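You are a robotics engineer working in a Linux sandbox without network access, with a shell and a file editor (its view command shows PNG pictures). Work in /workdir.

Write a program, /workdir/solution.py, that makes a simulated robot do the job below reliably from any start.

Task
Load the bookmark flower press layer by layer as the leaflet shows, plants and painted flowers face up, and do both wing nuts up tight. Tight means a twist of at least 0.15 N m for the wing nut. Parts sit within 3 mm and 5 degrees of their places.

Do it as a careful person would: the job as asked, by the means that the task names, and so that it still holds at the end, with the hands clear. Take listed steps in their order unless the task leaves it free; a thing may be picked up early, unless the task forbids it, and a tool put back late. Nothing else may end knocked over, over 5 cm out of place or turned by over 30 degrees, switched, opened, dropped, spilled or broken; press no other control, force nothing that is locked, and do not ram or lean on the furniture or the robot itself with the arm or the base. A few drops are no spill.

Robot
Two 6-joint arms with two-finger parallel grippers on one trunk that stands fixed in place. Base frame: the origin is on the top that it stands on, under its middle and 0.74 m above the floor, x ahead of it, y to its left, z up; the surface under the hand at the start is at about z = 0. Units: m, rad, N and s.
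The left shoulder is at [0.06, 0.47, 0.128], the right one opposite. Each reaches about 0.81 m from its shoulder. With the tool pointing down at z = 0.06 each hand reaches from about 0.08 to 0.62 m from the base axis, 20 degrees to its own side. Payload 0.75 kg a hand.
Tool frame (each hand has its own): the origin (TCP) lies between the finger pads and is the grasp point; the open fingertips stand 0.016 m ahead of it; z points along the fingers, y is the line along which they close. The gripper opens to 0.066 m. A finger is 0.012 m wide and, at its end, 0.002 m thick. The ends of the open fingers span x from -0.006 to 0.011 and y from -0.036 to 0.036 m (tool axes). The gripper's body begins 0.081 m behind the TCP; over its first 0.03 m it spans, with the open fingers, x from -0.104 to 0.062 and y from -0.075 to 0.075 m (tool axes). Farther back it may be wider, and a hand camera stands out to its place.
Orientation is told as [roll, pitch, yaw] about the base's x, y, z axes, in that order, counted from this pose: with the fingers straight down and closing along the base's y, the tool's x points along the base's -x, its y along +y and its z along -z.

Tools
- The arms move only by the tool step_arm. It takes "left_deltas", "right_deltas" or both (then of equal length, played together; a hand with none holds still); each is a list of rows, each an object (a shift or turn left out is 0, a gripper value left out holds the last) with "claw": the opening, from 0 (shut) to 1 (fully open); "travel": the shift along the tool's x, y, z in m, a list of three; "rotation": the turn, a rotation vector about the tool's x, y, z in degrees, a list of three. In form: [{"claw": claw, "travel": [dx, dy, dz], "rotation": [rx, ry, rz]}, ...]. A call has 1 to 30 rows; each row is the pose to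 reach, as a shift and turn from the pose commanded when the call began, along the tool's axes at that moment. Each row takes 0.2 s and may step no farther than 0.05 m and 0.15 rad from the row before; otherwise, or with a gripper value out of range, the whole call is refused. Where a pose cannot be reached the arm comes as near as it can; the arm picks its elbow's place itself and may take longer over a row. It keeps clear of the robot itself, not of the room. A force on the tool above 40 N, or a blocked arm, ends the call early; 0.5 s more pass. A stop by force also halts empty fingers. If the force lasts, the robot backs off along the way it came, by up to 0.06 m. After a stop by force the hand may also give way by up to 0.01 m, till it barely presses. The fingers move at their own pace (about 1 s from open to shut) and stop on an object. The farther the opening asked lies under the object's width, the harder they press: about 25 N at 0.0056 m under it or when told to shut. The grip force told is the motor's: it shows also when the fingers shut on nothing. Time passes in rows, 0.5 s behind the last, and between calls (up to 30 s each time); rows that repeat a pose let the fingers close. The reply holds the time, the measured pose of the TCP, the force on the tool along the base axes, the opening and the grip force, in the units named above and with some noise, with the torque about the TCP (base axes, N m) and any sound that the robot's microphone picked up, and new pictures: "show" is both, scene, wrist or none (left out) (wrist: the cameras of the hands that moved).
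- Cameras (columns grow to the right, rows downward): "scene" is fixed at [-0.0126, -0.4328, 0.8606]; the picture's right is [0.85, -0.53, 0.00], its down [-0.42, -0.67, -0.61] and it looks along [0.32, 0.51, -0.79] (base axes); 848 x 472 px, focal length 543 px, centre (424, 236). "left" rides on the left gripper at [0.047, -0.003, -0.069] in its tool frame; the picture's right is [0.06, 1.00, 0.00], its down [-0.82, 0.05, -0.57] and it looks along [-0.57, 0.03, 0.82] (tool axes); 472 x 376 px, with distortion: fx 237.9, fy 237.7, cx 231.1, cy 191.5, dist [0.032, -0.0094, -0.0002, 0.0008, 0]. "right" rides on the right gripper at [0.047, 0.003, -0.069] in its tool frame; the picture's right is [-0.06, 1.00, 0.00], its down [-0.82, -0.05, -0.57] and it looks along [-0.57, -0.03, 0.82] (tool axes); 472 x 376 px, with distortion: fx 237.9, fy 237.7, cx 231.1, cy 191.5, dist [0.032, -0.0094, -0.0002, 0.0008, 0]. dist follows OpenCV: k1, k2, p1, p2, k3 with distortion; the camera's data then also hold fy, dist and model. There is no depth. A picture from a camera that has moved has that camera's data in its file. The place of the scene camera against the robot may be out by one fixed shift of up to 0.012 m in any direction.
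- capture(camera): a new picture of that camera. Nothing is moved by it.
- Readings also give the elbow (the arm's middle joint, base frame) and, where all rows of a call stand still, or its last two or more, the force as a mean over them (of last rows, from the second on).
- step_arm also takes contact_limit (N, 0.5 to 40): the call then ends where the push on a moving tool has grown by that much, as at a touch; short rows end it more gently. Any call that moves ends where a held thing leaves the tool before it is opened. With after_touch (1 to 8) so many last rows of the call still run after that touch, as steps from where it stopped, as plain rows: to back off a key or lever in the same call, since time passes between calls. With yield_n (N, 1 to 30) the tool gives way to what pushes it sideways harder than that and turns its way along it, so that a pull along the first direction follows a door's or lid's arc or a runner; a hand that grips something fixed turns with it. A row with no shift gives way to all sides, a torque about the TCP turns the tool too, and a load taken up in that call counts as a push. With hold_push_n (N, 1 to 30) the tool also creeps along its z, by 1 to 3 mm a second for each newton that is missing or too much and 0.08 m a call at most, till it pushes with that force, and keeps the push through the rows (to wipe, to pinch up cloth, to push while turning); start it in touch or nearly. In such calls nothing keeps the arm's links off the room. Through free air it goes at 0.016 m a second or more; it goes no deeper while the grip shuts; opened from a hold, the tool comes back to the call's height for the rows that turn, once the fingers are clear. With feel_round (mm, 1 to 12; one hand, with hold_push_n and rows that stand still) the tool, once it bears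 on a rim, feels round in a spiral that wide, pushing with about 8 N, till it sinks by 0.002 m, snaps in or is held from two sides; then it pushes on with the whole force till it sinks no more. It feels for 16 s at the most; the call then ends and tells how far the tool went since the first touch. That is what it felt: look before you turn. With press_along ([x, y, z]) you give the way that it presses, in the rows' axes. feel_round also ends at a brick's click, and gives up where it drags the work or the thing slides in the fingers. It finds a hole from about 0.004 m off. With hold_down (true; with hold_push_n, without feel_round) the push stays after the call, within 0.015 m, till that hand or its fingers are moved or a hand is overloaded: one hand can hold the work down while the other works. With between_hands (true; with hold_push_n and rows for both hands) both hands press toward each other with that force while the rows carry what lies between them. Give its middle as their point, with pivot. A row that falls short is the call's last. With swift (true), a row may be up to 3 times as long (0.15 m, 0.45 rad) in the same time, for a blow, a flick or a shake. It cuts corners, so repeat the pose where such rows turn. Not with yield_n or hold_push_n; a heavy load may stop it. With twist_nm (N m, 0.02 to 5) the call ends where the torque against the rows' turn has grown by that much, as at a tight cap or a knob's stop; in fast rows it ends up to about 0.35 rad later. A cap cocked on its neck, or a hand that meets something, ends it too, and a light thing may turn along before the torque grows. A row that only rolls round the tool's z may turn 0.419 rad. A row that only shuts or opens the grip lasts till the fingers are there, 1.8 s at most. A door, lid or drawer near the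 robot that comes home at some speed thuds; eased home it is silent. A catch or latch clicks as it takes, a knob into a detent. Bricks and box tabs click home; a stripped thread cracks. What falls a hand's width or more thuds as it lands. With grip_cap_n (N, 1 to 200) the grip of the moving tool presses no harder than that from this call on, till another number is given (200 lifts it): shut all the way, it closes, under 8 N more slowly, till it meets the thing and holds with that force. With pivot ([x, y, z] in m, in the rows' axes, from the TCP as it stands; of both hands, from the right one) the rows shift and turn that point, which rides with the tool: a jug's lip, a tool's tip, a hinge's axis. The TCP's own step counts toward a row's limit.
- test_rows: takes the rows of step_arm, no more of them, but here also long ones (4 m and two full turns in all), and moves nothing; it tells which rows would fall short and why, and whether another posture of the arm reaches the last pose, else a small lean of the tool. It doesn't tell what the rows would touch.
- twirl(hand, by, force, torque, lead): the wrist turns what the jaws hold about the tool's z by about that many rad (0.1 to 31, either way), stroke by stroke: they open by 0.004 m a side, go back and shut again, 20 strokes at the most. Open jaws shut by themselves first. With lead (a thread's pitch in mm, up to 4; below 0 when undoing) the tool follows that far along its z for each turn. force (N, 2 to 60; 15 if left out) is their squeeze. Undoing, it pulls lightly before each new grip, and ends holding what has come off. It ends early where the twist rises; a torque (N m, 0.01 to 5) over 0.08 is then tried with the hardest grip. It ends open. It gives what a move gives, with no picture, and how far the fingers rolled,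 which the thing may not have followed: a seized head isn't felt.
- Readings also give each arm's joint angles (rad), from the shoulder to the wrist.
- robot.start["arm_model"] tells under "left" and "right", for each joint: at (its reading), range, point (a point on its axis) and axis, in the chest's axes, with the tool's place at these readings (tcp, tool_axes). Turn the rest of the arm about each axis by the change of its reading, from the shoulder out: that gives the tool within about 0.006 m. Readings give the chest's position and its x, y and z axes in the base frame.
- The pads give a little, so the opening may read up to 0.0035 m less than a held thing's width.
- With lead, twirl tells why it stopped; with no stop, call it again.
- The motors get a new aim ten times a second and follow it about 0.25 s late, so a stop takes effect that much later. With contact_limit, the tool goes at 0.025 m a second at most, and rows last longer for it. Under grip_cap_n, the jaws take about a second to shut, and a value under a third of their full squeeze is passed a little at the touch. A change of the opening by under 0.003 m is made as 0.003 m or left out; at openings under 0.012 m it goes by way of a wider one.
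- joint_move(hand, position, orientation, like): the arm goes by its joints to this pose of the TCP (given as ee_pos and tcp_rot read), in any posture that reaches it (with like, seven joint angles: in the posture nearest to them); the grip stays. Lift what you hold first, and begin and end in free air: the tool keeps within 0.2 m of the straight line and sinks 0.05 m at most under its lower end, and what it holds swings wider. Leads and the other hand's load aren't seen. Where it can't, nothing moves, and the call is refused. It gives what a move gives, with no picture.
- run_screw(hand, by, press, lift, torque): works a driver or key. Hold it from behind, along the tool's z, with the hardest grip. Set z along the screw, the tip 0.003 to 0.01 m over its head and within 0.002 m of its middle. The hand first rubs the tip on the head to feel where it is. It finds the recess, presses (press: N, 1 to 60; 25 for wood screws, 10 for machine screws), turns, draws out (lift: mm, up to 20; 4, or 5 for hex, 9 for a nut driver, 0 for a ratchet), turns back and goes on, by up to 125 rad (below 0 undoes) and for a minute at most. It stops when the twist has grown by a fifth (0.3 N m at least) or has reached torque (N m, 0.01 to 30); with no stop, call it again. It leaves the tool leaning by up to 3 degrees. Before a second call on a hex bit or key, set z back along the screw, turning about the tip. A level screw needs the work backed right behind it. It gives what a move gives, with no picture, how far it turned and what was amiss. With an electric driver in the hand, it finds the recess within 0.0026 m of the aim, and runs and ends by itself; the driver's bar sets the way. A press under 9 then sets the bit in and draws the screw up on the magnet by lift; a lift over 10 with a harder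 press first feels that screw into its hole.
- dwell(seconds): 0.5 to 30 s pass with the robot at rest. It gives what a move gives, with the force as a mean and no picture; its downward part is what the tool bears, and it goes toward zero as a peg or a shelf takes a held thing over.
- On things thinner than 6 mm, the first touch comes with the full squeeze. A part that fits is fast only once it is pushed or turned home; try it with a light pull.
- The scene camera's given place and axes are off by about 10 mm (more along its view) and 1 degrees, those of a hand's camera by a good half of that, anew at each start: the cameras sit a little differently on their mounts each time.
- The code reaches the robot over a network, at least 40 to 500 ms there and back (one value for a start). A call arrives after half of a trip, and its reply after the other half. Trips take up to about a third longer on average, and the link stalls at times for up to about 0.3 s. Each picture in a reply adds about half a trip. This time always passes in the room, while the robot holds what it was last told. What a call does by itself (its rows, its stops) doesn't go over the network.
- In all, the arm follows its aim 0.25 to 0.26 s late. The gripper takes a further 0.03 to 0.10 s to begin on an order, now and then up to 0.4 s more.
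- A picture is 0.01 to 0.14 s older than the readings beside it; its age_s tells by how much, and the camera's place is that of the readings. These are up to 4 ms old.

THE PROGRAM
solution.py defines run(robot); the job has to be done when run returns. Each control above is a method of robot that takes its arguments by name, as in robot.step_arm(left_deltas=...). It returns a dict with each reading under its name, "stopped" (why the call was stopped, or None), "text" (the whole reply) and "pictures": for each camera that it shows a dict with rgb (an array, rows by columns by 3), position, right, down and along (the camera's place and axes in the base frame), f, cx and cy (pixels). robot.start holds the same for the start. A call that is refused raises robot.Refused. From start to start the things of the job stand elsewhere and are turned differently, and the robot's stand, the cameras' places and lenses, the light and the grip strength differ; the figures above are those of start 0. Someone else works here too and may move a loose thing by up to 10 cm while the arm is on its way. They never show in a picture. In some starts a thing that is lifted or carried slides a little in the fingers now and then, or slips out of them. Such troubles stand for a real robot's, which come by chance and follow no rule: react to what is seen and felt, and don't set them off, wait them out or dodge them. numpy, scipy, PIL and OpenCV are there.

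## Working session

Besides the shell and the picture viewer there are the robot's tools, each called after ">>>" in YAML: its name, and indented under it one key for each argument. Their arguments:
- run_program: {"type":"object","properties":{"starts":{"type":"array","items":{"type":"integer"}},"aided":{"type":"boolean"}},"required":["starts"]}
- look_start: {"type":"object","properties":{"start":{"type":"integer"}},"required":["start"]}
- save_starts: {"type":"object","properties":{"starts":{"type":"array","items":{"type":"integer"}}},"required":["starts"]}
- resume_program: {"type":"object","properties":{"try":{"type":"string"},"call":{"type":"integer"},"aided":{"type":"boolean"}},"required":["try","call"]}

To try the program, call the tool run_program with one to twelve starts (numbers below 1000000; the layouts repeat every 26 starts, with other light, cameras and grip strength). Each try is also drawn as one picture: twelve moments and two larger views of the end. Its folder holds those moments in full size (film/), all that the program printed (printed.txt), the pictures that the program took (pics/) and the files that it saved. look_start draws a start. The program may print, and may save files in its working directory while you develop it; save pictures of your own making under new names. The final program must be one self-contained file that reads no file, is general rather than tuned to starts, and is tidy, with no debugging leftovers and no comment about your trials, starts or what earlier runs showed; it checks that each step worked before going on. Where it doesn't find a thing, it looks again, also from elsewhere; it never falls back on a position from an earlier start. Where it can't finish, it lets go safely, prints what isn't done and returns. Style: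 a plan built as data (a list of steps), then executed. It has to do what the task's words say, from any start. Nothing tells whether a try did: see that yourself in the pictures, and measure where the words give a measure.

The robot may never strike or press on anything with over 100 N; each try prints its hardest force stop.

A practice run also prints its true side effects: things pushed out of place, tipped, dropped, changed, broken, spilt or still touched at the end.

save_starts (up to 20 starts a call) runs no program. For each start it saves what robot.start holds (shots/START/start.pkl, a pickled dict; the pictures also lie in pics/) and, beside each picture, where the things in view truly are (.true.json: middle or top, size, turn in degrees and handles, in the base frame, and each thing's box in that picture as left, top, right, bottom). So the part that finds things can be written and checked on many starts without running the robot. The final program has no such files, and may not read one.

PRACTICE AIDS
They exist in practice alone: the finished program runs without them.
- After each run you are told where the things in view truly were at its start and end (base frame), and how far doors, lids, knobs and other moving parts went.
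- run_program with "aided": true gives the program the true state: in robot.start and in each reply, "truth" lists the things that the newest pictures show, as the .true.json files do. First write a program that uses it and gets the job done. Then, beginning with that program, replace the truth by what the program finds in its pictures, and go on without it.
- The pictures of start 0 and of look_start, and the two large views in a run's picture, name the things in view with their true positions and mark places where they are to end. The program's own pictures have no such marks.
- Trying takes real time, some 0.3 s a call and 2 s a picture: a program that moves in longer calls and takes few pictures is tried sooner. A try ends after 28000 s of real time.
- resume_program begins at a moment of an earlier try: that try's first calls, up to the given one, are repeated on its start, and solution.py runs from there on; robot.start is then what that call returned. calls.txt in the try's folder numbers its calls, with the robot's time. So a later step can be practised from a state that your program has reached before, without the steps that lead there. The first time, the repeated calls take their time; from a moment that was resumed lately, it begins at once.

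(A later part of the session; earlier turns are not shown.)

View /workdir/tmp/a.png

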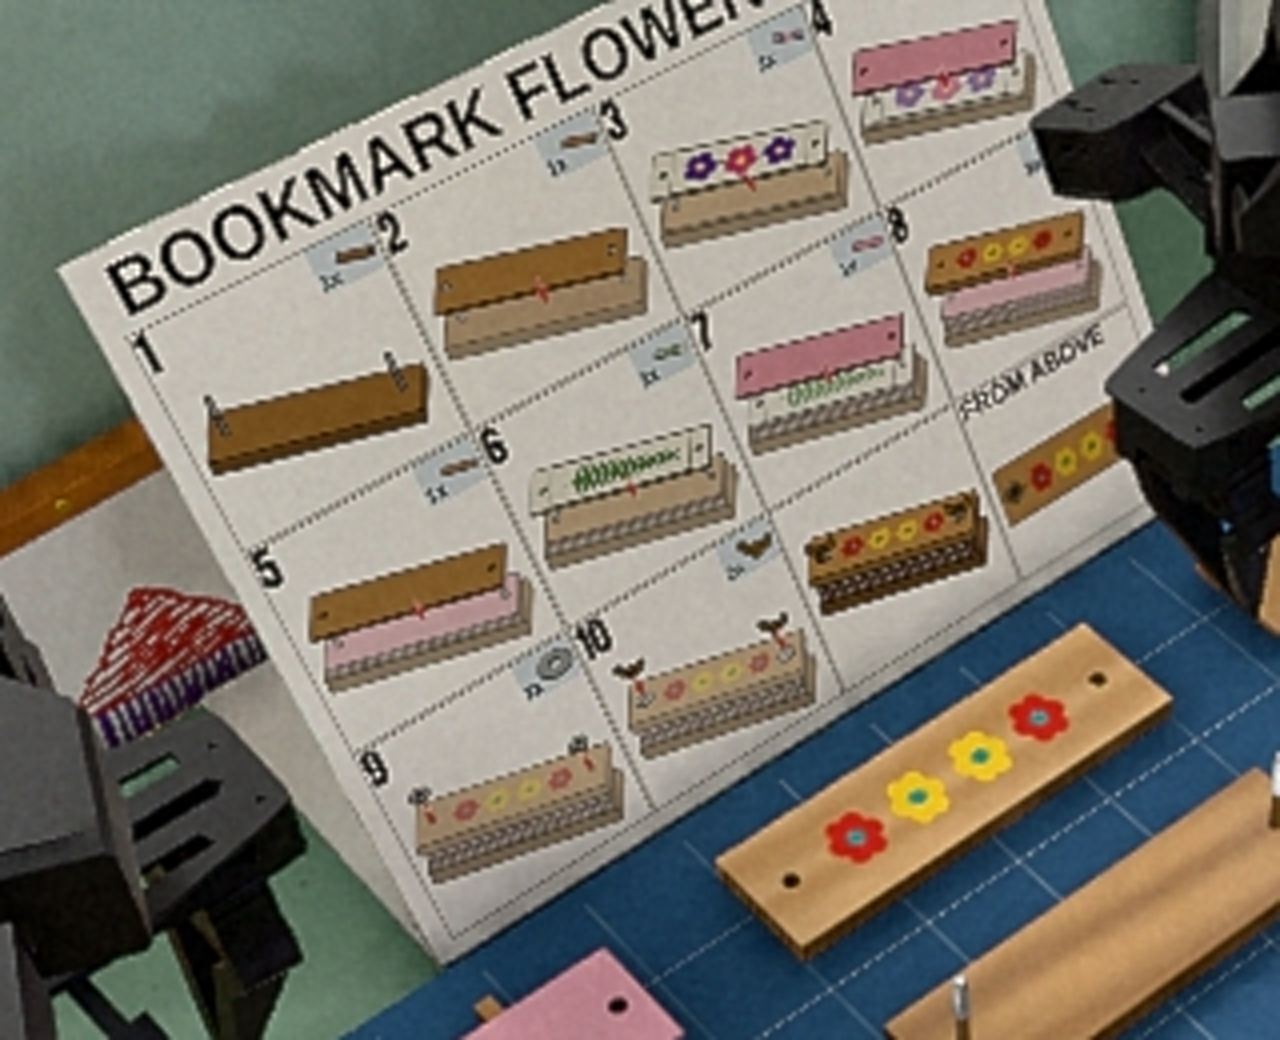

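```bash
cd /workdir; python3 - <<'E'
import json,pickle
for s in range(14,26):
    T={}
    for c in ['scene','left','right']:
        for t in json.load(open(f'shots/{s}/pics/000_{c}.true.json'))['things']:
            T[(t['name'],tuple(t.get('centre',[0])))]=t
    st=pickle.load(open(f'shots/{s}/start.pkl','rb'))
    def f(n): return [(t['centre'],t['yaw'],t['tilt']) for k,t in sorted(T.items()) if t['name']==n]
    print(s,'cam',st['pictures']['scene']['position'],'base',f('press base'),'top',f('painted top board'),'nuts',f('wing nut'), 'fern',f('fern sheet'), 'wash', f('washer'), set(k[0] for k in T)-{'wing nut','washer','press base','painted top board','fern sheet','pansy sheet','pink blotter','corrugated card','leaflet','coloured pencil'})
E
```

```text
14 cam [-0.0717 -0.4322  0.9443] base [] top [([0.47, 0.085, 0.014], -90.0, 0)] nuts [([0.217, 0.101, 0.015], -177.0, 90), ([0.229, -0.044, 0.015], -118.0, 90)] fern [([0.37, 0.34, 0.019], -90.0, 0)] wash [([0.26, 0.06, 0.018], -90.0, 0), ([0.26, 0.11, 0.018], -90.0, 0)] {'pencil pot', 'pink t-shirt'}
15 cam [-0.3373  0.5688  0.3969] base [([0.36, -0.015, 0.038], -90.0, 0)] top [([0.47, -0.015, 0.014], -90.0, 0)] nuts [([0.209, 0.033, 0.011], -2.0, 91), ([0.281, -0.134, 0.015], -55.0, 90)] fern [([0.37, 0.24, 0.019], -90.0, 0)] wash [([0.26, -0.04, 0.018], -90.0, 0), ([0.26, 0.01, 0.018], -90.0, 0)] {'blue project board'}
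16 cam [-0.0016 -0.4325  0.8971] base [([0.36, -0.015, 0.038], -90.0, 0)] top [([0.47, -0.015, 0.014], -90.0, 0)] nuts [([0.198, 0.073, 0.007], -123.0, 90), ([0.309, -0.145, 0.015], -169.0, 90)] fern [([0.37, 0.24, 0.019], -90.0, 0)] wash [([0.26, -0.04, 0.018], -90.0, 0), ([0.26, 0.01, 0.018], -90.0, 0)] {'blue project board'}
17 cam [-0.2957 -0.7045  1.015 ] base [([0.36, -0.015, 0.038], -90.0, 0)] top [([0.47, -0.015, 0.014], -90.0, 0)] nuts [([0.205, -0.174, 0.007], -46.0, 100), ([0.283, 0.059, 0.015], -50.0, 90)] fern [([0.37, 0.24, 0.019], -90.0, 0)] wash [([0.26, -0.04, 0.018], -90.0, 0), ([0.26, 0.01, 0.018], -90.0, 0)] {'blue project board'}
18 cam [-0.0166 -0.4616  0.873 ] base [([0.36, -0.015, 0.038], -90.0, 0)] top [([0.47, -0.015, 0.014], -90.0, 0)] nuts [([0.195, -0.079, 0.007], 10.0, 90), ([0.294, 0.049, 0.015], 175.0, 90)] fern [([0.37, 0.24, 0.019], -90.0, 0)] wash [([0.26, -0.04, 0.018], -90.0, 0), ([0.26, 0.01, 0.018], -90.0, 0)] {'blue project board'}
19 cam [-0.2083 -0.4977  0.8171] base [] top [([0.47, 0.085, 0.014], -90.0, 0)] nuts [([0.077, 0.07, 0.007], 103.0, 90), ([0.236, 0.214, 0.015], -54.0, 90)] fern [([0.37, 0.34, 0.019], -90.0, 0)] wash [([0.26, 0.06, 0.018], -90.0, 0), ([0.26, 0.11, 0.018], -90.0, 0)] {'pink t-shirt'}
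20 cam [-0.0409 -0.0656  0.9926] base [([0.36, 0.035, 0.038], -90.0, 0)] top [([0.47, 0.035, 0.014], -90.0, 0)] nuts [([0.211, -0.069, 0.011], -9.0, 131), ([0.298, 0.161, 0.015], 136.0, 90)] fern [([0.37, 0.29, 0.019], -90.0, 0)] wash [([0.26, 0.01, 0.018], -90.0, 0), ([0.26, 0.06, 0.018], -90.0, 0)] {'blue project board'}
21 cam [ 0.0538 -0.1974  1.0083] base [([0.36, -0.015, 0.038], -90.0, 0)] top [([0.458, -0.056, 0.014], -85.0, 0)] nuts [([0.202, -0.157, 0.009], 83.0, 0), ([0.205, 0.016, 0.009], 132.0, 9)] fern [([0.37, 0.24, 0.019], -90.0, 0)] wash [([0.26, -0.04, 0.018], -90.0, 0), ([0.26, 0.01, 0.018], -90.0, 0)] {'blue project board'}
22 cam [-0.0749 -0.5514  0.872 ] base [([0.36, 0.085, 0.038], -90.0, 0)] top [([0.479, 0.126, 0.014], 82.0, 0)] nuts [([0.26, -0.039, 0.015], 165.0, 90), ([0.273, 0.162, 0.015], 149.0, 90)] fern [([0.37, 0.34, 0.019], -90.0, 0)] wash [([0.26, 0.06, 0.018], -90.0, 0), ([0.26, 0.11, 0.018], -90.0, 0)] {'blue project board', 'pink t-shirt'}
23 cam [ 0.1152 -0.0905  1.0377] base [([0.36, -0.015, 0.038], -90.0, 0)] top [([0.47, -0.015, 0.014], -90.0, 0)] nuts [([0.207, 0.09, 0.007], -174.0, 91), ([0.293, -0.076, 0.015], -91.0, 90)] fern [([0.37, 0.24, 0.019], -90.0, 0)] wash [([0.26, -0.04, 0.018], -90.0, 0), ([0.26, 0.01, 0.018], -90.0, 0)] {'blue project board'}
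24 cam [-0.5367 -1.0245  1.1593] base [([0.36, -0.015, 0.038], -90.0, 0)] top [([0.47, -0.015, 0.014], -90.0, 0)] nuts [([0.208, 0.087, 0.007], 46.0, 87), ([0.264, -0.138, 0.015], -132.0, 90)] fern [([0.37, 0.24, 0.019], -90.0, 0)] wash [([0.26, -0.04, 0.018], -90.0, 0), ([0.26, 0.01, 0.018], -90.0, 0)] {'pencil pot', 'blue project board'}
25 cam [0.0969 0.8142 0.377 ] base [([0.36, -0.015, 0.038], -90.0, 0)] top [([0.47, -0.015, 0.014], -90.0, 0)] nuts [([0.199, -0.156, 0.007], -85.0, 90), ([0.301, 0.07, 0.015], 83.0, 90)] fern [([0.37, 0.24, 0.019], -90.0, 0)] wash [([0.26, -0.04, 0.018], -90.0, 0), ([0.26, 0.01, 0.018], -90.0, 0)] {'blue project board'}
```

View /workdir/tmp/m12.png

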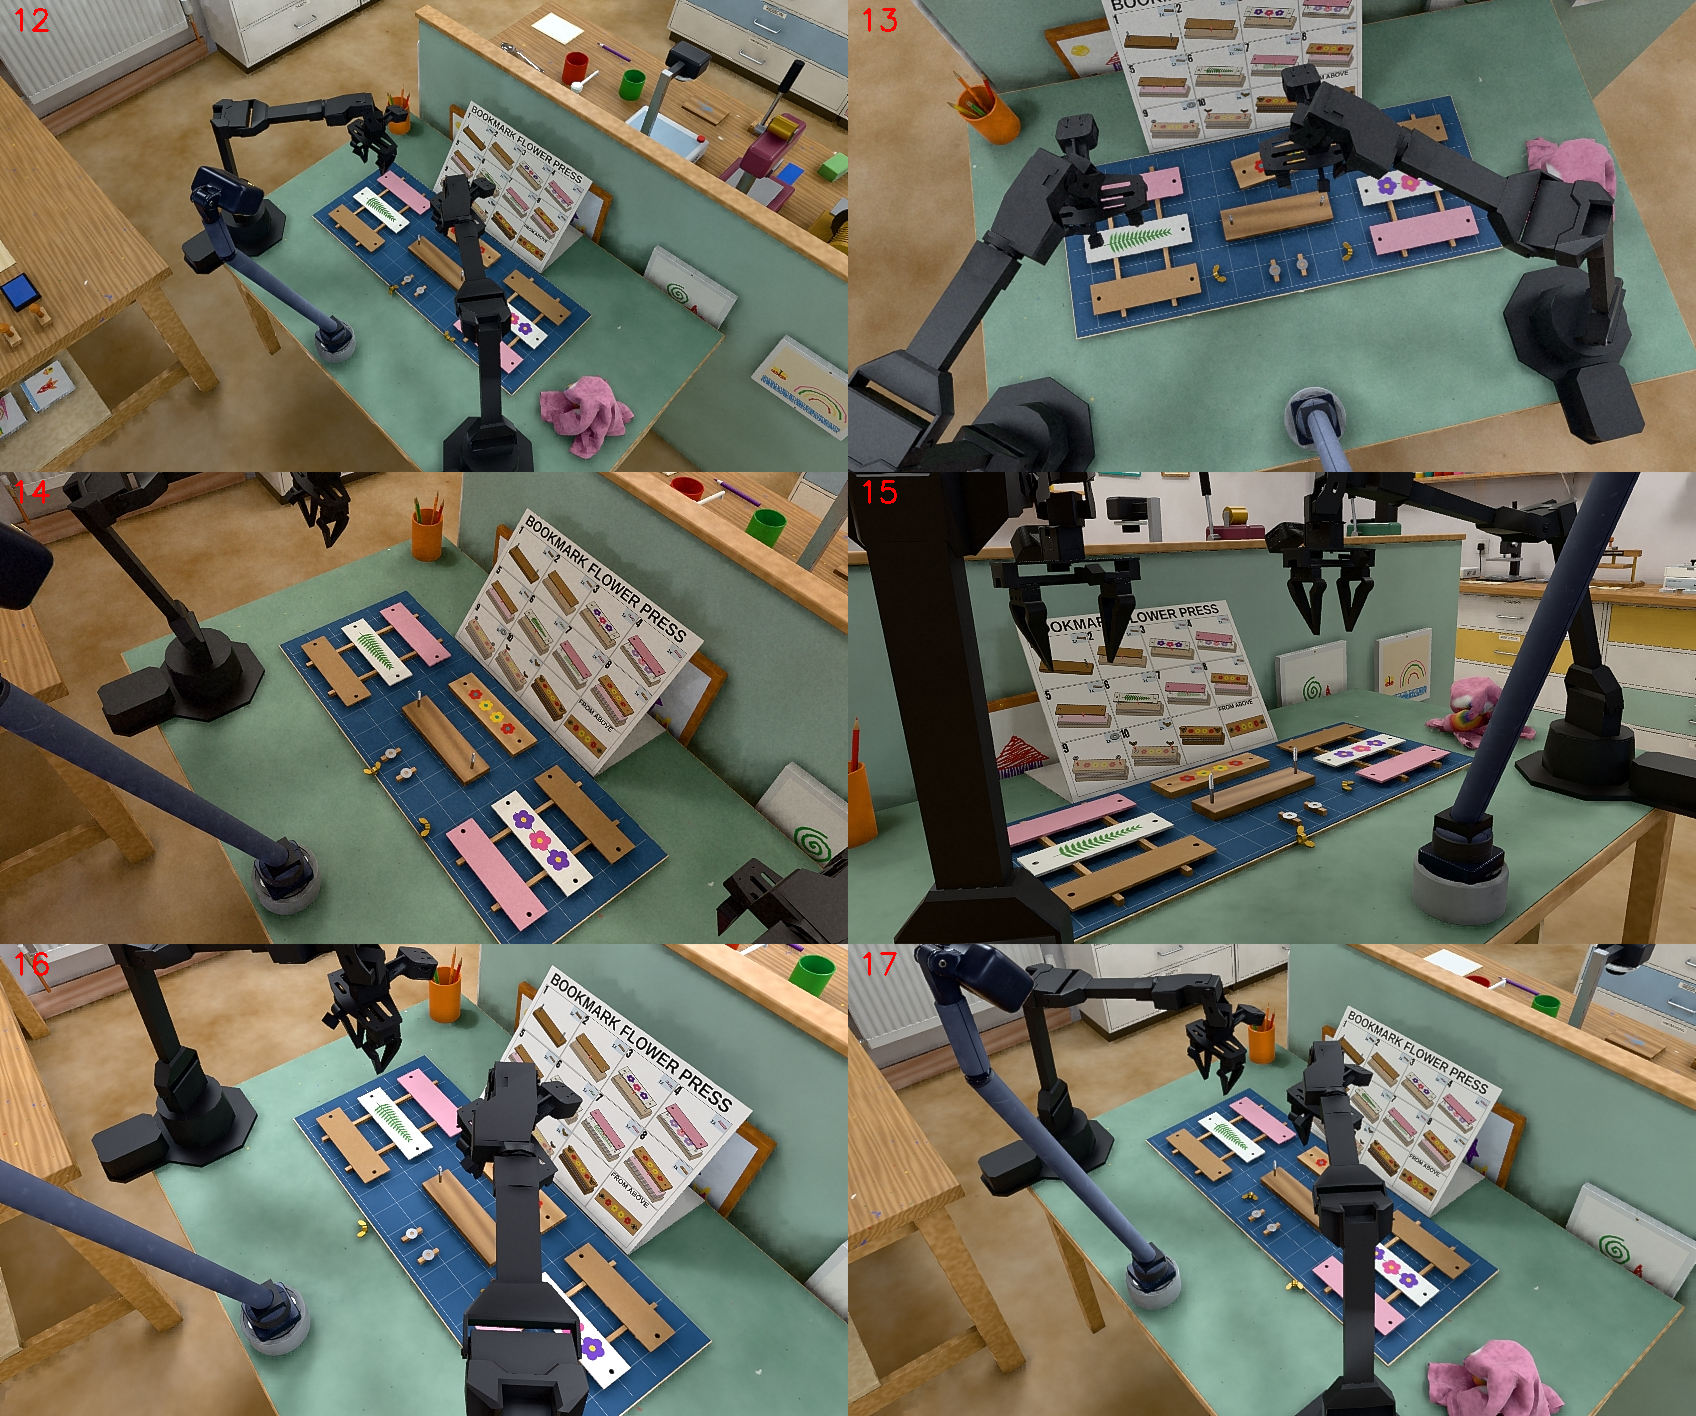

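```bash
cd /workdir; grep -o '{"name": "press base"[^}]*}' shots/14/pics/000_scene.true.json; python3 -c "
import json
for t in json.load(open('shots/14/pics/000_scene.true.json'))['things']:
    if t['name'] in ('pencil pot','pink t-shirt'): print(t)"
cat > solution.py <<'E'
import numpy as np, pickle, os, sys, time
from scipy.spatial.transform import Rotation as Rot
D=np.diag([-1.,1,-1])
def pose(r,h):
    return np.array(r[h+'_ee_pos']), Rot.from_euler('xyz',r[h+'_tcp_rot']).as_matrix()@D
def ori(yaw,pitch=0,roll=0):
    return Rot.from_euler('xyz',[roll,pitch,yaw],degrees=True).as_matrix()@D
def run(robot):
    print(os.getcwd(), os.listdir('.'), sys.version, os.cpu_count())
    print([a for a in dir(robot) if not a.startswith('_')])
    last=robot.start
    print(last.get('truth'))
    cmd={h:pose(last,h) for h in('left','right')}
    log=[]
    def go(h,p,R,claw=None,show='none',hold=0):
        nonlocal last
        p0,R0=cmd[h]; p=np.array(p,float)
        d=R0.T@(p-p0); w=Rot.from_matrix(R0.T@R).as_rotvec()
        n=int(max(1,np.ceil(np.linalg.norm(d)/.03),np.ceil(np.linalg.norm(w)/.14)))
        rows=[{'travel':list(d*min(1,k/n)),'rotation':list(np.degrees(w)*min(1,k/n))} for k in range(1,n+1+hold)]
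        if claw is not None:
            for r in rows: r['claw']=claw
        last=robot.step_arm(**{h+'_deltas':rows},show=show)
        cmd[h]=(p,R)
        q,Q=pose(last,h)
        print(h,'t',last['time'],'cmd',p.round(4),'err mm',((q-p)*1e3).round(1),'deg',np.degrees(Rot.from_matrix(Q@R.T).as_rotvec()).round(2),'F',last[h+'_contact_force'],last['stopped'],last[h+'_finger_gap'])
        log.append((h,p,R,last))
    go('left',[.3,.35,.25],ori(-90),show='wrist')
    print(last['text'])
    go('right',[.30,.035,.2],ori(0),show='wrist')
    go('right',[.36,.035,.10],ori(0),show='wrist')
    go('right',[.36,.035,.10],ori(90),show='wrist')
    go('right',[.36,-.045,.10],ori(90),show='wrist')
    go('right',[.26,.06,.06],ori(90),show='wrist')
    go('right',[.26,.06,.06],ori(90),claw=.5,hold=3,show='wrist')
    go('right',[.26,.06,.06],ori(90),claw=0,hold=3,show='wrist')
    go('right',[.28,.118,.06],ori(45),claw=1,hold=3,show='wrist')
    go('right',[.28,.118,.06],ori(135),show='wrist')
    go('right',[.37,-.22,.12],ori(90),show='wrist')
    go('right',[.37,-.22,.06],ori(90),show='wrist')
    go('right',[.36,.035,.12],ori(90))
    for ax in range(3):
        p=np.array([.36,.035,.12])
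        for s in [1]*8+[-1]*10+[1]*2:
            p=p.copy();p[ax]+=s*.001
            go('right',p,ori(90))
    go('left',[.37,.29,.12],ori(-90),show='both')
    go('left',[.37,.29,.06],ori(-90),show='wrist')
    pickle.dump(log,open('log.pkl','wb'))
E
```

```text
{'name': 'pink t-shirt', 'centre': [0.311, -0.457, 0.032], 'corners': [[0.217, -0.515, 0.008], [0.381, -0.541, 0.012], [0.408, -0.416, 0.003], [0.27, -0.347, 0.012]], 'top_z': 0.112, 'own_corners': [[0.209, -0.484, 0.002], [0.298, -0.499, 0.001], [0.384, -0.529, 0.003], [0.273, -0.364, 0.001]], 'lies_open': 0.23, 'neck': [0.407, -0.423, 0.009]}
{'name': 'pencil pot', 'centre': [0.655, 0.57, 0.05], 'size': [0.072, 0.072, 0.1], 'yaw': -90.0, 'tilt': 0, 'foot_top_z': [0.0, 0.1], 'box': [412, 36, 443, 90]}
```

>>> run_program:
  starts: [0]
  aided: true

```text
start 0: the program ran to its end; ended at 84 s after 75 calls; force stops 0; side effects: none; picture: runs/004_start0/film.png
truly, at the start (base frame, m): corrugated card middle [0.275, 0.29, 0.019], turned -90.0 degrees; pansy sheet middle [0.37, -0.22, 0.019], turned -90.0 degrees; pink blotter middle [0.465, 0.29, 0.019], turned -90.0 degrees; corrugated card middle [0.465, -0.22, 0.019], turned -90.0 degrees; fern sheet middle [0.37, 0.29, 0.019], turned -90.0 degrees; pink blotter middle [0.275, -0.22, 0.019], turned -90.0 degrees; painted top board middle [0.47, 0.035, 0.014], turned -90.0 degrees; washer middle [0.26, 0.06, 0.018], turned -90.0 degrees; washer middle [0.26, 0.01, 0.018], turned -90.0 degrees; wing nut middle [0.28, 0.118, 0.015], turned -43.0 degrees; wing nut middle [0.139, -0.1, 0.007], turned -124.0 degrees; press base middle [0.36, 0.035, 0.038], turned -90.0 degrees; blue project board middle [0.375, 0.035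, 0.009], turned -90.0 degrees; leaflet middle [0.635, 0.035, 0.133], turned -90.0 degrees; coloured pencil middle [0.631, 0.511, 0.09], turned -160.0 degrees
truly, at the end (base frame, m): corrugated card middle [0.275, 0.29, 0.019], turned -90.0 degrees; pansy sheet middle [0.37, -0.22, 0.019], turned -90.0 degrees; pink blotter middle [0.465, 0.29, 0.019], turned -90.0 degrees; corrugated card middle [0.465, -0.22, 0.019], turned -90.0 degrees; fern sheet middle [0.37, 0.29, 0.019], turned -90.0 degrees; pink blotter middle [0.275, -0.22, 0.019], turned -90.0 degrees; painted top board middle [0.47, 0.035, 0.014], turned -90.0 degrees; washer middle [0.26, 0.06, 0.018], turned -90.0 degrees; washer middle [0.26, 0.01, 0.018], turned -90.0 degrees; wing nut middle [0.28, 0.118, 0.015], turned -43.0 degrees; wing nut middle [0.139, -0.1, 0.007], turned -124.0 degrees; press base middle [0.36, 0.035, 0.038], turned -90.0 degrees; blue project board middle [0.375, 0.035, 0.009], turned -90.0 degrees; leaflet middle [0.635, 0.035, 0.133], turned -90.0 degrees; coloured pencil middle [0.631, 0.511, 0.09], turned -160.0 degrees; coloured pencil middle [0.663, 0.497, 0.084], turned -70.0 degrees
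0.36  0.035 0.122] err mm [ -2.2 -25.7   9.5] deg [-0.2   0.27 10.78] F [-11.4, -17.8, -5.5] None 0.0661
right t 65.5 cmd [0.36  0.035 0.123] err mm [ -2.2 -25.7   8.5] deg [-0.2   0.27 10.78] F [-4.3, -7.8, -1.0] None 0.0661
right t 66.4 cmd [0.36  0.035 0.124] err mm [ -2.7 -25.8   9.2] deg [-0.2   0.27 10.78] F [-10.8, -17.8, -4.6] None 0.0661
right t 67.3 cmd [0.36  0.035 0.125] err mm [ -2.3 -25.7  10.8] deg [-0.13  0.16 10.78] F [-11.7, -17.7, -5.8] None 0.0661
right t 68.1 cmd [0.36  0.035 0.126] err mm [ -2.5 -25.9  11.5] deg [-0.13  0.16 10.78] F [-10.6, -17.5, -4.8] None 0.0661
right t 69.0 cmd [0.36  0.035 0.127] err mm [ -2.5 -26.   10.6] deg [-0.19  0.16 10.78] F [-8.9, -15.2, -4.5] None 0.0661
right t 69.8 cmd [0.36  0.035 0.128] err mm [ -2.4 -26.1  11.5] deg [-0.13  0.16 10.78] F [-11.6, -17.7, -4.2] None 0.0661
right t 70.7 cmd [0.36  0.035 0.127] err mm [ -2.5 -26.    8. ] deg [-0.44  0.36 10.78] F [5.3, 9.4, 4.7] None 0.0661
right t 71.6 cmd [0.36  0.035 0.126] err mm [ -2.7 -26.    2.8] deg [-0.75  0.62 10.78] F [9.3, 15.4, 3.3] None 0.0661
right t 72.4 cmd [0.36  0.035 0.125] err mm [ -2.7 -26.    3.8] deg [-0.75  0.62 10.78] F [9.7, 16.1, 3.9] None 0.0661
right t 73.5 cmd [0.36  0.035 0.124] err mm [ -2.9 -26.2   2.1] deg [-0.88  0.72 10.78] F [-2.4, -4.8, -4.1] None 0.0661
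right t 74.3 cmd [0.36  0.035 0.123] err mm [ -2.7 -25.9   0.1] deg [-1.07  0.94 10.83] F [12.2, 18.4, 3.2] None 0.0661
right t 75.2 cmd [0.36  0.035 0.122] err mm [ -2.6 -25.9   0.9] deg [-1.07  0.94 10.83] F [7.2, 11.7, 2.0] None 0.0661
right t 76.1 cmd [0.36  0.035 0.121] err mm [ -2.5 -26.1  -4.4] deg [-1.43  1.08 10.77] F [15.7, 24.8, 3.1] None 0.0661
right t 76.9 cmd [0.36  0.035 0.12 ] err mm [ -2.3 -25.9  -3. ] deg [-1.31  1.09 10.77] F [14.0, 22.8, 2.6] None 0.0661
right t 77.8 cmd [0.36  0.035 0.119] err mm [ -2.3 -25.9  -1.9] deg [-1.19  0.98 10.77] F [11.3, 18.7, 2.1] None 0.0661
right t 78.7 cmd [0.36  0.035 0.118] err mm [ -2.5 -26.3  -3.9] deg [-1.43  1.08 10.77] F [14.3, 21.7, 2.5] None 0.0661
right t 79.5 cmd [0.36  0.035 0.119] err mm [ -2.5 -26.3  -4.7] deg [-1.31  1.09 10.77] F [2.5, 4.9, -3.0] None 0.0661
right t 80.3 cmd [0.36  0.035 0.12 ] err mm [ -2.6 -26.4  -3.4] deg [-1.19  0.98 10.77] F [-2.6, -3.2, -6.0] None 0.0661
left t 82.2 cmd [0.37 0.29 0.12] err mm [-2.4  0.1  1.6] deg [-0.11 -0.23 -0.01] F [-1.9, 1.6, 2.8] None 0.0661
left t 83.4 cmd [0.37 0.29 0.06] err mm [ 0.5 -2.   3.5] deg [-0.23 -0.52 -0.01] F [1.5, -1.3, 4.3] None 0.0661
```

```bash
cd /workdir/runs/004_start0; ls . pics film; head -c 300 printed.txt; echo; grep -v '^\[{' printed.txt | cut -c1-220 | head -80; head -20 calls.txt | cut -c1-200
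```

```text
.:
calls.txt
film
film.png
log.pkl
pics
printed.txt
solution.py

film:
00_0s.png
01_6s.png
02_18s.png
03_24s.png
04_35s.png
05_40s.png
06_51s.png
07_56s.png
08_66s.png
09_72s.png
10_82s.png
11_84s.png

pics:
000_left.json
000_left.png
000_right.json
000_right.png
000_scene.json
000_scene.png
001_left.json
001_left.png
002_right.json
002_right.png
003_right.json
003_right.png
005_right.json
005_right.png
006_right.json
006_right.png
007_right.json
007_right.png
009_right.json
009_right.png
010_right.json
010_right.png
011_right.json
011_right.png
013_right.json
013_right.png
014_right.json
014_right.png
016_right.json
016_right.png
088_left.json
088_left.png
088_scene.json
088_scene.png
089_left.json
089_left.png
/workdir/runs/004_start0 ['.link', 'solution.py', 'printed.txt', 'pics'] 3.13.15 (main, Aug  5 2026, 12:25:43) [GCC 15.3.0] 2
['Refused', 'start']
[{'name': 'corrugated card', 'centre': [0.275, 0.29, 0.019], 'size': [0.19, 0.054, 0.004], 'yaw': -90.0, 'tilt': 0, 'foot_top_z': [0.017, 0.021]}, {'name
/workdir/runs/004_start0 ['.link', 'solution.py', 'printed.txt', 'pics'] 3.13.15 (main, Aug  5 2026, 12:25:43) [GCC 15.3.0] 2
['Refused', 'start']
left t 3.0 cmd [0.3  0.35 0.25] err mm [ 0.2 -0.6 -0.4] deg [0.23 0.17 0.1 ] F [7.6, -4.3, 5.2] None 0.0661
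time: 3.0
left_ee_pos: [0.3002, 0.3494, 0.2496]
left_tcp_rot: [-0.003, 0.004, -1.569]
left_contact_force: [7.6, -4.3, 5.2]
left_torque: [0.21, 0.22, 0.01]
left_finger_gap: 0.0661
left_grip_force: 0.1
left_joint angles: [0.466, -0.293, 0.0, 1.808, -0.002, 1.632, -1.103]
left_elbow: [0.033, 0.4831, 0.4319]
right_ee_pos: [0.2891, -0.006, 0.2156]
right_tcp_rot: [-0.019, 0.009, 0.003]
right_contact_force: [3.6, 8.8, 3.1]
right_torque: [-0.03, 0.12, 0.03]
right_finger_gap: 0.0661
right_grip_force: 0.1
right_joint angles: [1.112, 0.691, 0.0, 0.562, 0.0, 1.911, 1.108]
right_elbow: [0.1651, -0.2579, 0.3209]
left joints allow a turn about the tool's z of: [1.92, -4.014]
chest position: [0.0, 0.0002, 0.1279]
chest axes: [[1.0, 0.0, 0.0], [0.0, 1.0, 0.0], [0.0, 0.0, 1.0]]
right t 4.1 cmd [0.3   0.035 0.2  ] err mm [ -5.8 -24.2  11.7] deg [-0.17 -0.    0.4 ] F [-3.2, -7.8, -1.4] None 0.0661
right t 5.7 cmd [0.36  0.035 0.1  ] err mm [ -5.3 -24.3  18.3] deg [ 0.17 -0.11  0.  ] F [1.3, 2.3, 5.0] None 0.0661
right t 8.8 cmd [0.36  0.035 0.1  ] err mm [ -5.5 -23.8  12.4] deg [-0.29  0.17 -0.1 ] F [-10.7, -19.0, -4.6] None 0.0661
right t 10.2 cmd [ 0.36  -0.045  0.1  ] err mm [ -7.3 -21.7   2.7] deg [-1.03  0.8  -0.11] F [10.5, 16.0, 1.2] None 0.0661
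right t 12.1 cmd [0.26 0.06 0.06] err mm [ -7.5 -24.3  10.1] deg [-0.17 -0.    0.3 ] F [-6.9, -16.7, -2.2] None 0.0661
right t 14.2 cmd [0.26 0.06 0.06] err mm [ -6.7 -23.4  10. ] deg [-0.17 -0.12  0.3 ] F [-6.1, -16.4, -1.4] None 0.0329
right t 16.2 cmd [0.26 0.06 0.06] err mm [ -7.1 -23.2   9.9] deg [-0.17  0.11  0.41] F [-2.4, -6.3, 0.3] None 0.0
right t 18.0 cmd [0.28  0.118 0.06 ] err mm [-10.7 -38.9  11.3] deg [-0.2  -0.06 11.09] F [-3.7, -9.8, 0.7] None 0.0661
right t 21.1 cmd [0.28  0.118 0.06 ] err mm [-11.1 -38.7  11.9] deg [-1.600e-01 -1.000e-02  1.042e+01] F [-2.6, -5.6, 0.4] None 0.0661
right t 24.4 cmd [ 0.37 -0.22  0.12] err mm [ 50.7 -15.3   3.9] deg [-0.2   0.9  11.01] F [11.3, 8.1, -1.2] None 0.0661
right t 25.6 cmd [ 0.37 -0.22  0.06] err mm [ 49.7 -16.1  14.6] deg [ 0.29  0.03 10.9 ] F [1.5, 0.3, 4.3] None 0.0661
right t 28.2 cmd [0.36  0.035 0.12 ] err mm [  0.4 -23.8   7.4] deg [-0.58  0.64 11.01] F [-7.9, -14.8, -2.5] None 0.0661
right t 29.1 cmd [0.361 0.035 0.12 ] err mm [  0.3 -22.1  10.8] deg [-0.07  0.17 11.01] F [-6.4, -11.3, -1.8] None 0.0661
right t 29.9 cmd [0.362 0.035 0.12 ] err mm [  0.1 -21.4  12.3] deg [ 0.1   0.13 11.13] F [-3.0, -5.4, 0.7] None 0.0661
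right t 30.8 cmd [0.363 0.035 0.12 ] err mm [ -0.9 -21.4  12.3] deg [ 0.1   0.13 11.01] F [-3.3, -5.6, -0.2] None 0.0661
right t 31.6 cmd [0.364 0.035 0.12 ] err mm [ -0.7 -21.9  12.1] deg [ 0.1   0.13 10.9 ] F [0.7, -0.2, 1.0] None 0.0661
right t 32.5 cmd [0.365 0.035 0.12 ] err mm [ -1.7 -22.   11.9] deg [ 0.1   0.13 10.9 ] F [0.2, -0.2, 1.8] None 0.0661
right t 33.4 cmd [0.366 0.035 0.12 ] err mm [ -2.  -22.6   9.3] deg [-0.2   0.27 10.78] F [0.4, 1.6, 1.5] None 0.0661
right t 34.2 cmd [0.367 0.035 0.12 ] err mm [ -2.6 -23.2   8.4] deg [-0.32  0.37 10.78] F [-1.0, -1.0, 0.1] None 0.0661
right t 35.1 cmd [0.368 0.035 0.12 ] err mm [ -3.5 -23.2   8.3] deg [-0.32  0.37 10.78] F [-1.7, -0.9, 0.4] None 0.0661
right t 35.9 cmd [0.367 0.035 0.12 ] err mm [ -3.3 -24.5   2.5] deg [-1.01  0.88 10.77] F [4.5, 6.5, 1.0] None 0.0661
right t 36.8 cmd [0.366 0.035 0.12 ] err mm [ -2.8 -25.3  -1.3] deg [-1.44  1.19 10.77] F [1.7, 2.4, -2.4] None 0.0661
right t 37.7 cmd [0.365 0.035 0.12 ] err mm [ -1.4 -24.7  -4.9] deg [-1.32  1.14 10.77] F [12.7, 19.8, 0.8] None 0.0661
right t 38.5 cmd [0.364 0.035 0.12 ] err mm [ -0.7 -25.1  -4.4] deg [-1.32  1.14 10.77] F [12.9, 20.8, 1.0] None 0.0661
right t 39.5 cmd [0.363 0.035 0.12 ] err mm [ -0.6 -25.5  -4.6] deg [-1.32  1.14 10.77] F [13.1, 21.4, 2.6] None 0.0661
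right t 40.4 cmd [0.362 0.035 0.12 ] err mm [ -0.5 -25.5  -4.9] deg [-1.32  1.14 10.77] F [15.0, 23.6, 2.7] None 0.0661
right t 41.3 cmd [0.361 0.035 0.12 ] err mm [ -1.  -26.4  -4.7] deg [-1.31  1.09 10.77] F [14.3, 23.2, 2.8] None 0.0661
right t 42.1 cmd [0.36  0.035 0.12 ] err mm [ -0.9 -26.6  -4. ] deg [-1.32  1.2  10.77] F [15.6, 23.7, 3.4] None 0.0661
right t 43.0 cmd [0.359 0.035 0.12 ] err mm [ -1.1 -26.5  -4.1] deg [-1.32  1.2  10.88] F [15.1, 25.0, 2.1] None 0.0661
right t 43.9 cmd [0.358 0.035 0.12 ] err mm [ -1.4 -26.7  -4.8] deg [-1.44  1.19 10.77] F [16.1, 25.6, 3.6] None 0.0661
right t 44.7 cmd [0.359 0.035 0.12 ] err mm [ -2.6 -26.7  -4.4] deg [-1.31  1.09 10.83] F [4.7, 6.6, -2.8] None 0.0661
right t 45.6 cmd [0.36  0.035 0.12 ] err mm [ -3.1 -26.2   1.8] deg [-0.88  0.72 10.78] F [-5.5, -8.6, -5.4] None 0.0661
right t 46.4 cmd [0.36  0.036 0.12 ] err mm [ -3.  -26.9   2.6] deg [-0.76  0.74 10.78] F [0.4, 1.2, -0.6] None 0.0661
right t 47.3 cmd [0.36  0.037 0.12 ] err mm [ -2.3 -27.    9. ] deg [-0.13  0.16 10.78] F [-12.8, -19.3, -5.4] None 0.0661
right t 48.1 cmd [0.36  0.038 0.12 ] err mm [ -1.9 -27.3   9.8] deg [-0.13  0.16 10.78] F [-10.8, -19.5, -5.0] None 0.0661
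right t 49.1 cmd [0.36  0.039 0.12 ] err mm [ -2.  -26.7  10.3] deg [-0.13  0.16 10.78] F [-9.9, -17.7, -4.5] None 0.0661
right t 50.0 cmd [0.36 0.04 0.12] err mm [ -1.7 -26.1  10.3] deg [-0.13  0.16 10.78] F [-9.3, -13.7, -3.6] None 0.0661
right t 50.9 cmd [0.36  0.041 0.12 ] err mm [ -1.8 -26.1  10.6] deg [-0.13  0.16 10.78] F [-5.5, -11.5, -0.3] None 0.0661
right t 51.7 cmd [0.36  0.042 0.12 ] err mm [ -1.9 -27.   10.8] deg [-0.13  0.16 10.78] F [-6.0, -10.9, -1.5] None 0.0661
right t 52.6 cmd [0.36  0.043 0.12 ] err mm [ -3.  -26.6   9.9] deg [-0.31  0.26 10.84] F [-1.0, -1.7, 1.1] None 0.0661
right t 53.5 cmd [0.36  0.042 0.12 ] err mm [ -3.1 -25.4   7.2] deg [-0.45  0.48 10.78] F [0.2, 1.6, 0.2] None 0.0661
right t 54.3 cmd [0.36  0.041 0.12 ] err mm [ -2.6 -23.8   9.8] deg [-1.000e-02  1.100e-01  1.084e+01] F [1.8, 3.0, 0.6] None 0.0661
right t 55.2 cmd [0.36 0.04 0.12] err mm [ -4.2 -25.3  -4.8] deg [-1.51  1.3  10.77] F [9.3, 14.9, -2.1] None 0.0661
right t 56.1 cmd [0.36  0.039 0.12 ] err mm [ -4.3 -24.8  -4.1] deg [-1.43  1.08 10.77] F [12.3, 21.0, 2.7] None 0.0661
right t 56.9 cmd [0.36  0.038 0.12 ] err mm [ -4.4 -24.5  -3.9] deg [-1.44  1.19 10.77] F [12.9, 22.3, 1.0] None 0.0661
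right t 57.8 cmd [0.36  0.037 0.12 ] err mm [ -4.3 -24.1  -3.9] deg [-1.43  1.08 10.77] F [14.4, 23.5, 3.2] None 0.0661
right t 58.7 cmd [0.36  0.036 0.12 ] err mm [ -3.8 -25.3  -4.1] deg [-1.31  1.09 10.77] F [15.9, 25.1, 2.8] None 0.0661
right t 59.5 cmd [0.36  0.035 0.12 ] err mm [ -4.3 -24.6  -4.4] deg [-1.31  1.09 10.77] F [13.9, 25.4, 3.8] None 0.0661
right t 60.4 cmd [0.36  0.034 0.12 ] err mm [ -3.2 -24.7  -3.8] deg [-1.31  1.09 10.77] F [11.9, 19.1, -0.2] None 0.0661
right t 61.2 cmd [0.36  0.033 0.12 ] err mm [ -3.3 -24.7  -4.2] deg [-1.38  1.2  10.77] F [15.1, 25.4, 3.8] None 0.0661
right t 62.1 cmd [0.36  0.034 0.12 ] err mm [ -2.7 -25.3   0.4] deg [-1.    0.83 10.78] F [-5.1, -7.1, -5.9] None 0.0661
right t 63.0 cmd [0.36  0.035 0.12 ] err mm [ -2.9 -26.2   1. ] deg [-0.88  0.72 10.78] F [-5.9, -8.3, -5.1] None 0.0661
right t 63.8 cmd [0.36  0.035 0.121] err mm [ -2.4 -25.9   2.7] deg [-0.75  0.62 10.78] F [-7.2, -10.9, -5.7] None 0.0661
right t 64.7 cmd [0.36  0.035 0.122] err mm [ -2.2 -25.7   9.5] deg [-0.2   0.27 10.78] F [-11.4, -17.8, -5.5] None 0.0661
right t 65.5 cmd [0.36  0.035 0.123] err mm [ -2.2 -25.7   8.5] deg [-0.2   0.27 10.78] F [-4.3, -7.8, -1.0] None 0.0661
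right t 66.4 cmd [0.36  0.035 0.124] err mm [ -2.7 -25.8   9.2] deg [-0.2   0.27 10.78] F [-10.8, -17.8, -4.6] None 0.0661
right t 67.3 cmd [0.36  0.035 0.125] err mm [ -2.3 -25.7  10.8] deg [-0.13  0.16 10.78] F [-11.7, -17.7, -5.8] None 0.0661
1 3.0 s step_arm
2 4.1 s step_arm
3 5.7 s step_arm
4 8.8 s step_arm
5 10.2 s step_arm
6 12.1 s step_arm
7 14.2 s step_arm
8 16.2 s step_arm
9 18.0 s step_arm
10 21.1 s step_arm
11 24.4 s step_arm
12 25.6 s step_arm
13 28.2 s step_arm
14 29.1 s step_arm
15 29.9 s step_arm
16 30.8 s step_arm
17 31.6 s step_arm
18 32.5 s step_arm
19 33.4 s step_arm
20 34.2 s step_arm
```

```bash
cd /workdir/runs/004_start0; python3 - <<'E'
import pickle
L=pickle.load(open('log.pkl','rb'))
for i in (1,2,7,8,9):
    print(i,L[i][1]); print('\n'.join(l for l in L[i][3]['text'].split('\n') if not l.startswith(('left_','chest'))))
print(L[8][3].keys())
E
python3 - <<'E'
import cv2,numpy as np,glob
fs=sorted(glob.glob('/workdir/runs/004_start0/pics/0*_right.png'))[1:]+sorted(glob.glob('/workdir/runs/004_start0/pics/0*_left.png'))[2:]
ims=[cv2.imread(f) for f in fs][:12]
cv2.imwrite('/workdir/tmp/a.png',np.vstack([np.hstack(ims[i:i+4]) for i in (0,4,8)]))
E
```

```text
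1 [0.3   0.035 0.2  ]
time: 4.1
right_ee_pos: [0.2942, 0.0108, 0.2117]
right_tcp_rot: [-0.003, 0.0, 0.007]
right_contact_force: [-3.2, -7.8, -1.4]
right_torque: [0.36, -0.07, 0.08]
right_finger_gap: 0.0661
right_grip_force: 0.1
right_joint angles: [1.119, 0.857, 0.0, 0.258, 0.0, 2.03, 1.112]
right_elbow: [0.1761, -0.2308, 0.2789]
right hand out of reach, approached as far as the arm can: row 2 (row 2: the arm is stretched; short by 0.025 m and 0.0 rad)
right joints allow a turn about the tool's z of: [1.92, -4.014]
2 [0.36  0.035 0.1  ]
time: 5.7
right_ee_pos: [0.3547, 0.0107, 0.1183]
right_tcp_rot: [0.003, -0.002, 0.0]
right_contact_force: [1.3, 2.3, 5.0]
right_torque: [-0.2, 0.2, -0.03]
right_finger_gap: 0.0661
right_grip_force: 0.1
right_joint angles: [1.021, 0.857, 0.0, 0.585, 0.0, 1.696, 1.019]
right_elbow: [0.1989, -0.243, 0.279]
right joints allow a turn about the tool's z of: [1.92, -4.014]
7 [0.26 0.06 0.06]
time: 16.2
right_ee_pos: [0.2529, 0.0368, 0.0699]
right_tcp_rot: [0.002, 0.003, 1.578]
right_contact_force: [-2.4, -6.3, 0.3]
right_mean force: [-3.31, -7.93, 0.23]
right_torque: [-0.05, -0.11, 0.0]
right_finger_gap: 0.0
right_grip_force: 19.5
right_joint angles: [1.208, 0.738, 0.0, 0.969, 0.0, 1.44, -0.37]
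right_elbow: [0.1468, -0.2403, 0.3098]
right joints allow a turn about the tool's z of: [3.316, -2.618]
8 [0.28  0.118 0.06 ]
time: 18.0
right_ee_pos: [0.2693, 0.0791, 0.0713]
right_tcp_rot: [-0.003, 0.002, 0.979]
right_contact_force: [-3.7, -9.8, 0.7]
right_torque: [0.33, -0.12, 0.05]
right_finger_gap: 0.0661
right_grip_force: 0.0
right_joint angles: [1.208, 1.096, 0.0, 0.276, -0.003, 1.773, 0.227]
right_elbow: [0.1639, -0.1948, 0.2122]
right hand out of reach, approached as far as the arm can: row 5 (row 5: the arm is stretched; short by 0.006 m and 0.052 rad)
right joints allow a turn about the tool's z of: [2.793, -3.142]
9 [0.28  0.118 0.06 ]
time: 21.1
right_ee_pos: [0.2689, 0.0793, 0.0719]
right_tcp_rot: [0.002, 0.002, 2.538]
right_contact_force: [-2.6, -5.6, 0.4]
right_torque: [0.33, -0.08, -0.02]
right_finger_gap: 0.0661
right_grip_force: 0.1
right_joint angles: [1.208, 1.105, 0.0, 0.255, -0.002, 1.784, -1.332]
right_elbow: [0.165, -0.1941, 0.2088]
right joints allow a turn about the tool's z of: [4.363, -1.571]
dict_keys(['stopped', 'text', 'time', 'left_ee_pos', 'left_tcp_rot', 'left_contact_force', 'left_torque', 'left_finger_gap', 'left_grip_force', 'left_joint angles', 'left_elbow', 'right_ee_pos', 'right_tcp_rot', 'right_contact_force', 'right_torque', 'right_finger_gap', 'right_grip_force', 'right_joint angles', 'right_elbow', 'right hand out of reach, approached as far as the arm can', "right joints allow a turn about the tool's z of", 'chest position', 'chest axes', 'truth', 'pictures'])
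```

View /workdir/tmp/a.png

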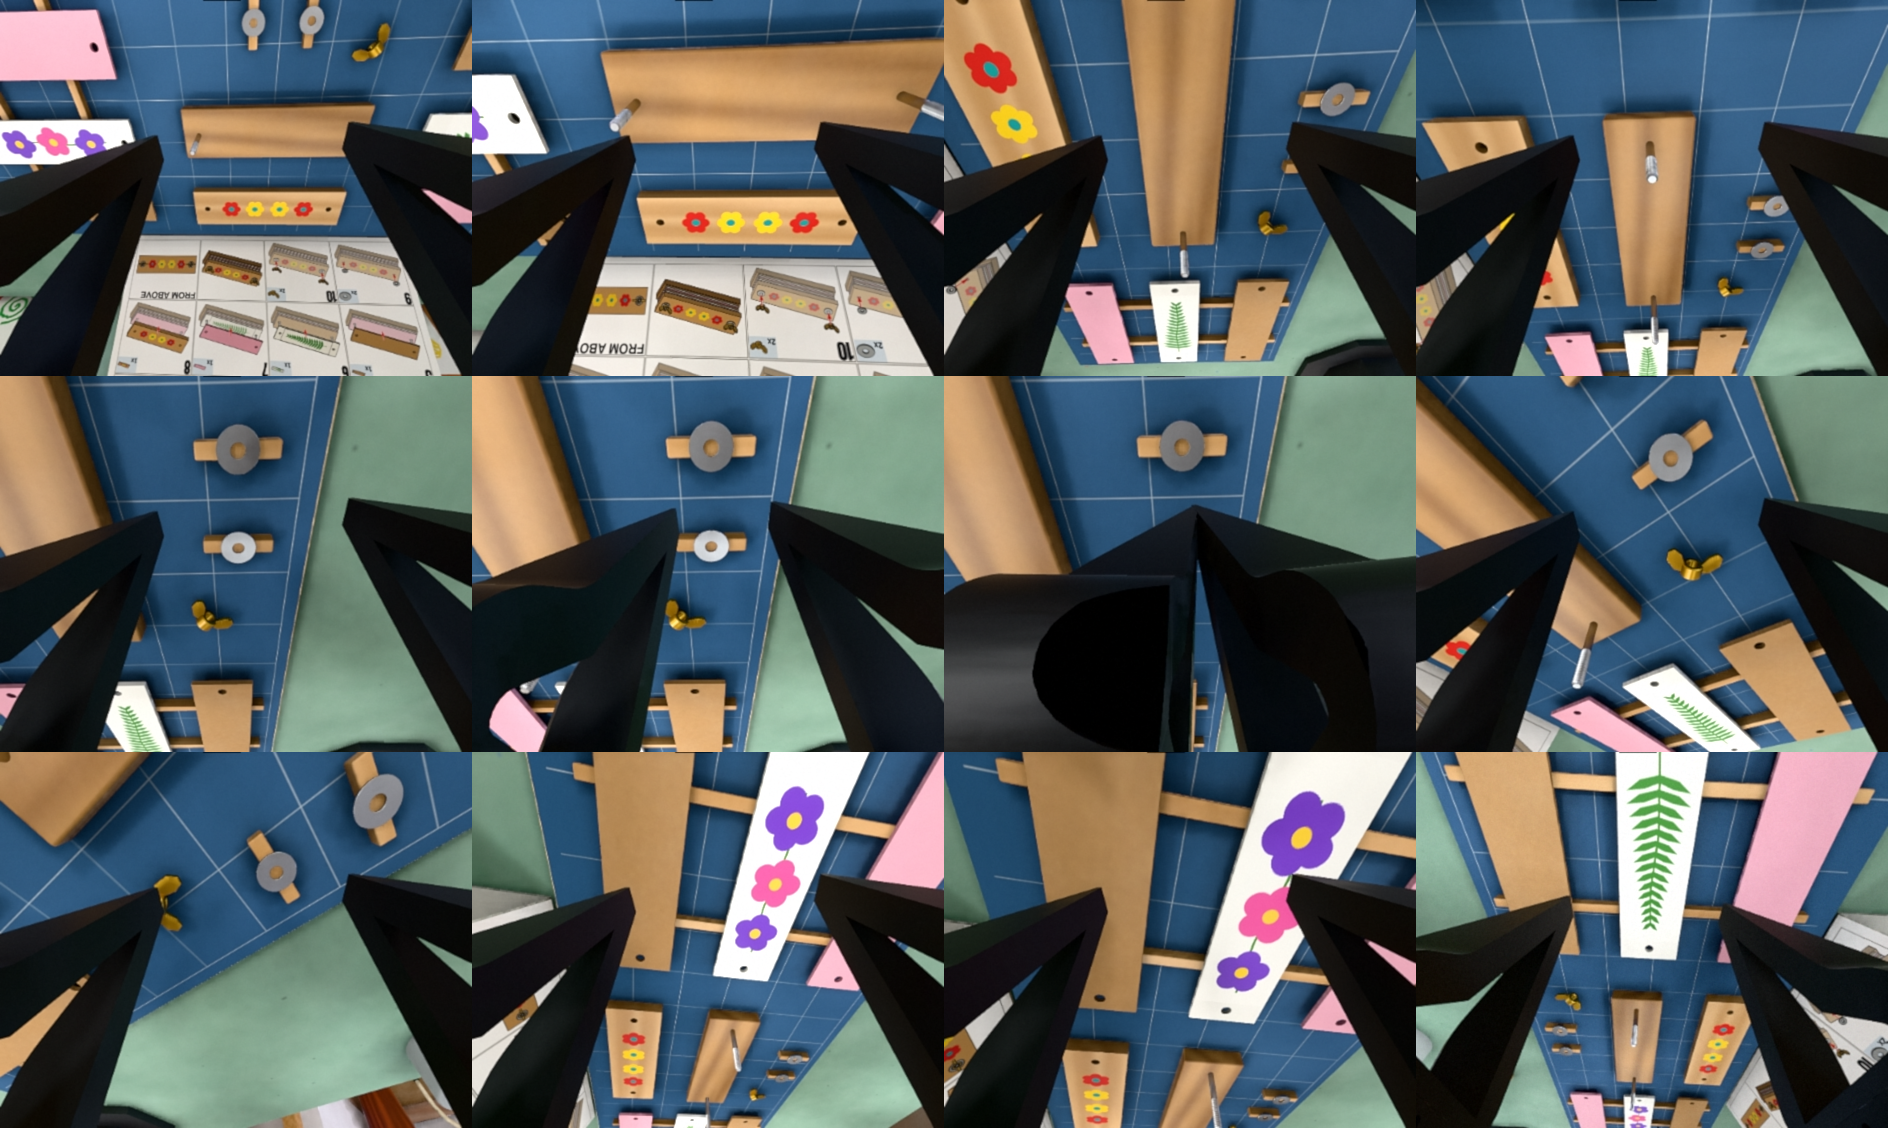

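```bash
cd /workdir/runs/004_start0/pics; python3 - <<'E'
import cv2,numpy as np
def c(f,x,y,s=50,k=6):
    im=cv2.imread(f); im=cv2.copyMakeBorder(im,60,60,60,60,0); x+=60;y+=60
    return cv2.resize(im[y-s//2:y+s//2,x-s//2:x+s//2],(400,400),interpolation=cv2.INTER_CUBIC)
a=[c('003_right.png',152,113,60),c('006_right.png',235,163,60),c('011_right.png',170,278,80),c('011_right.png',278,190,70)]
b=[c('007_right.png',238,75,70),c('007_right.png',210,240,60),c('007_right.png',150,150,60),c('007_right.png',355,137,60)]
cv2.imwrite('/workdir/tmp/a.png',np.vstack([np.hstack(a),np.hstack(b)]))
E
```

```text
(no output)
```

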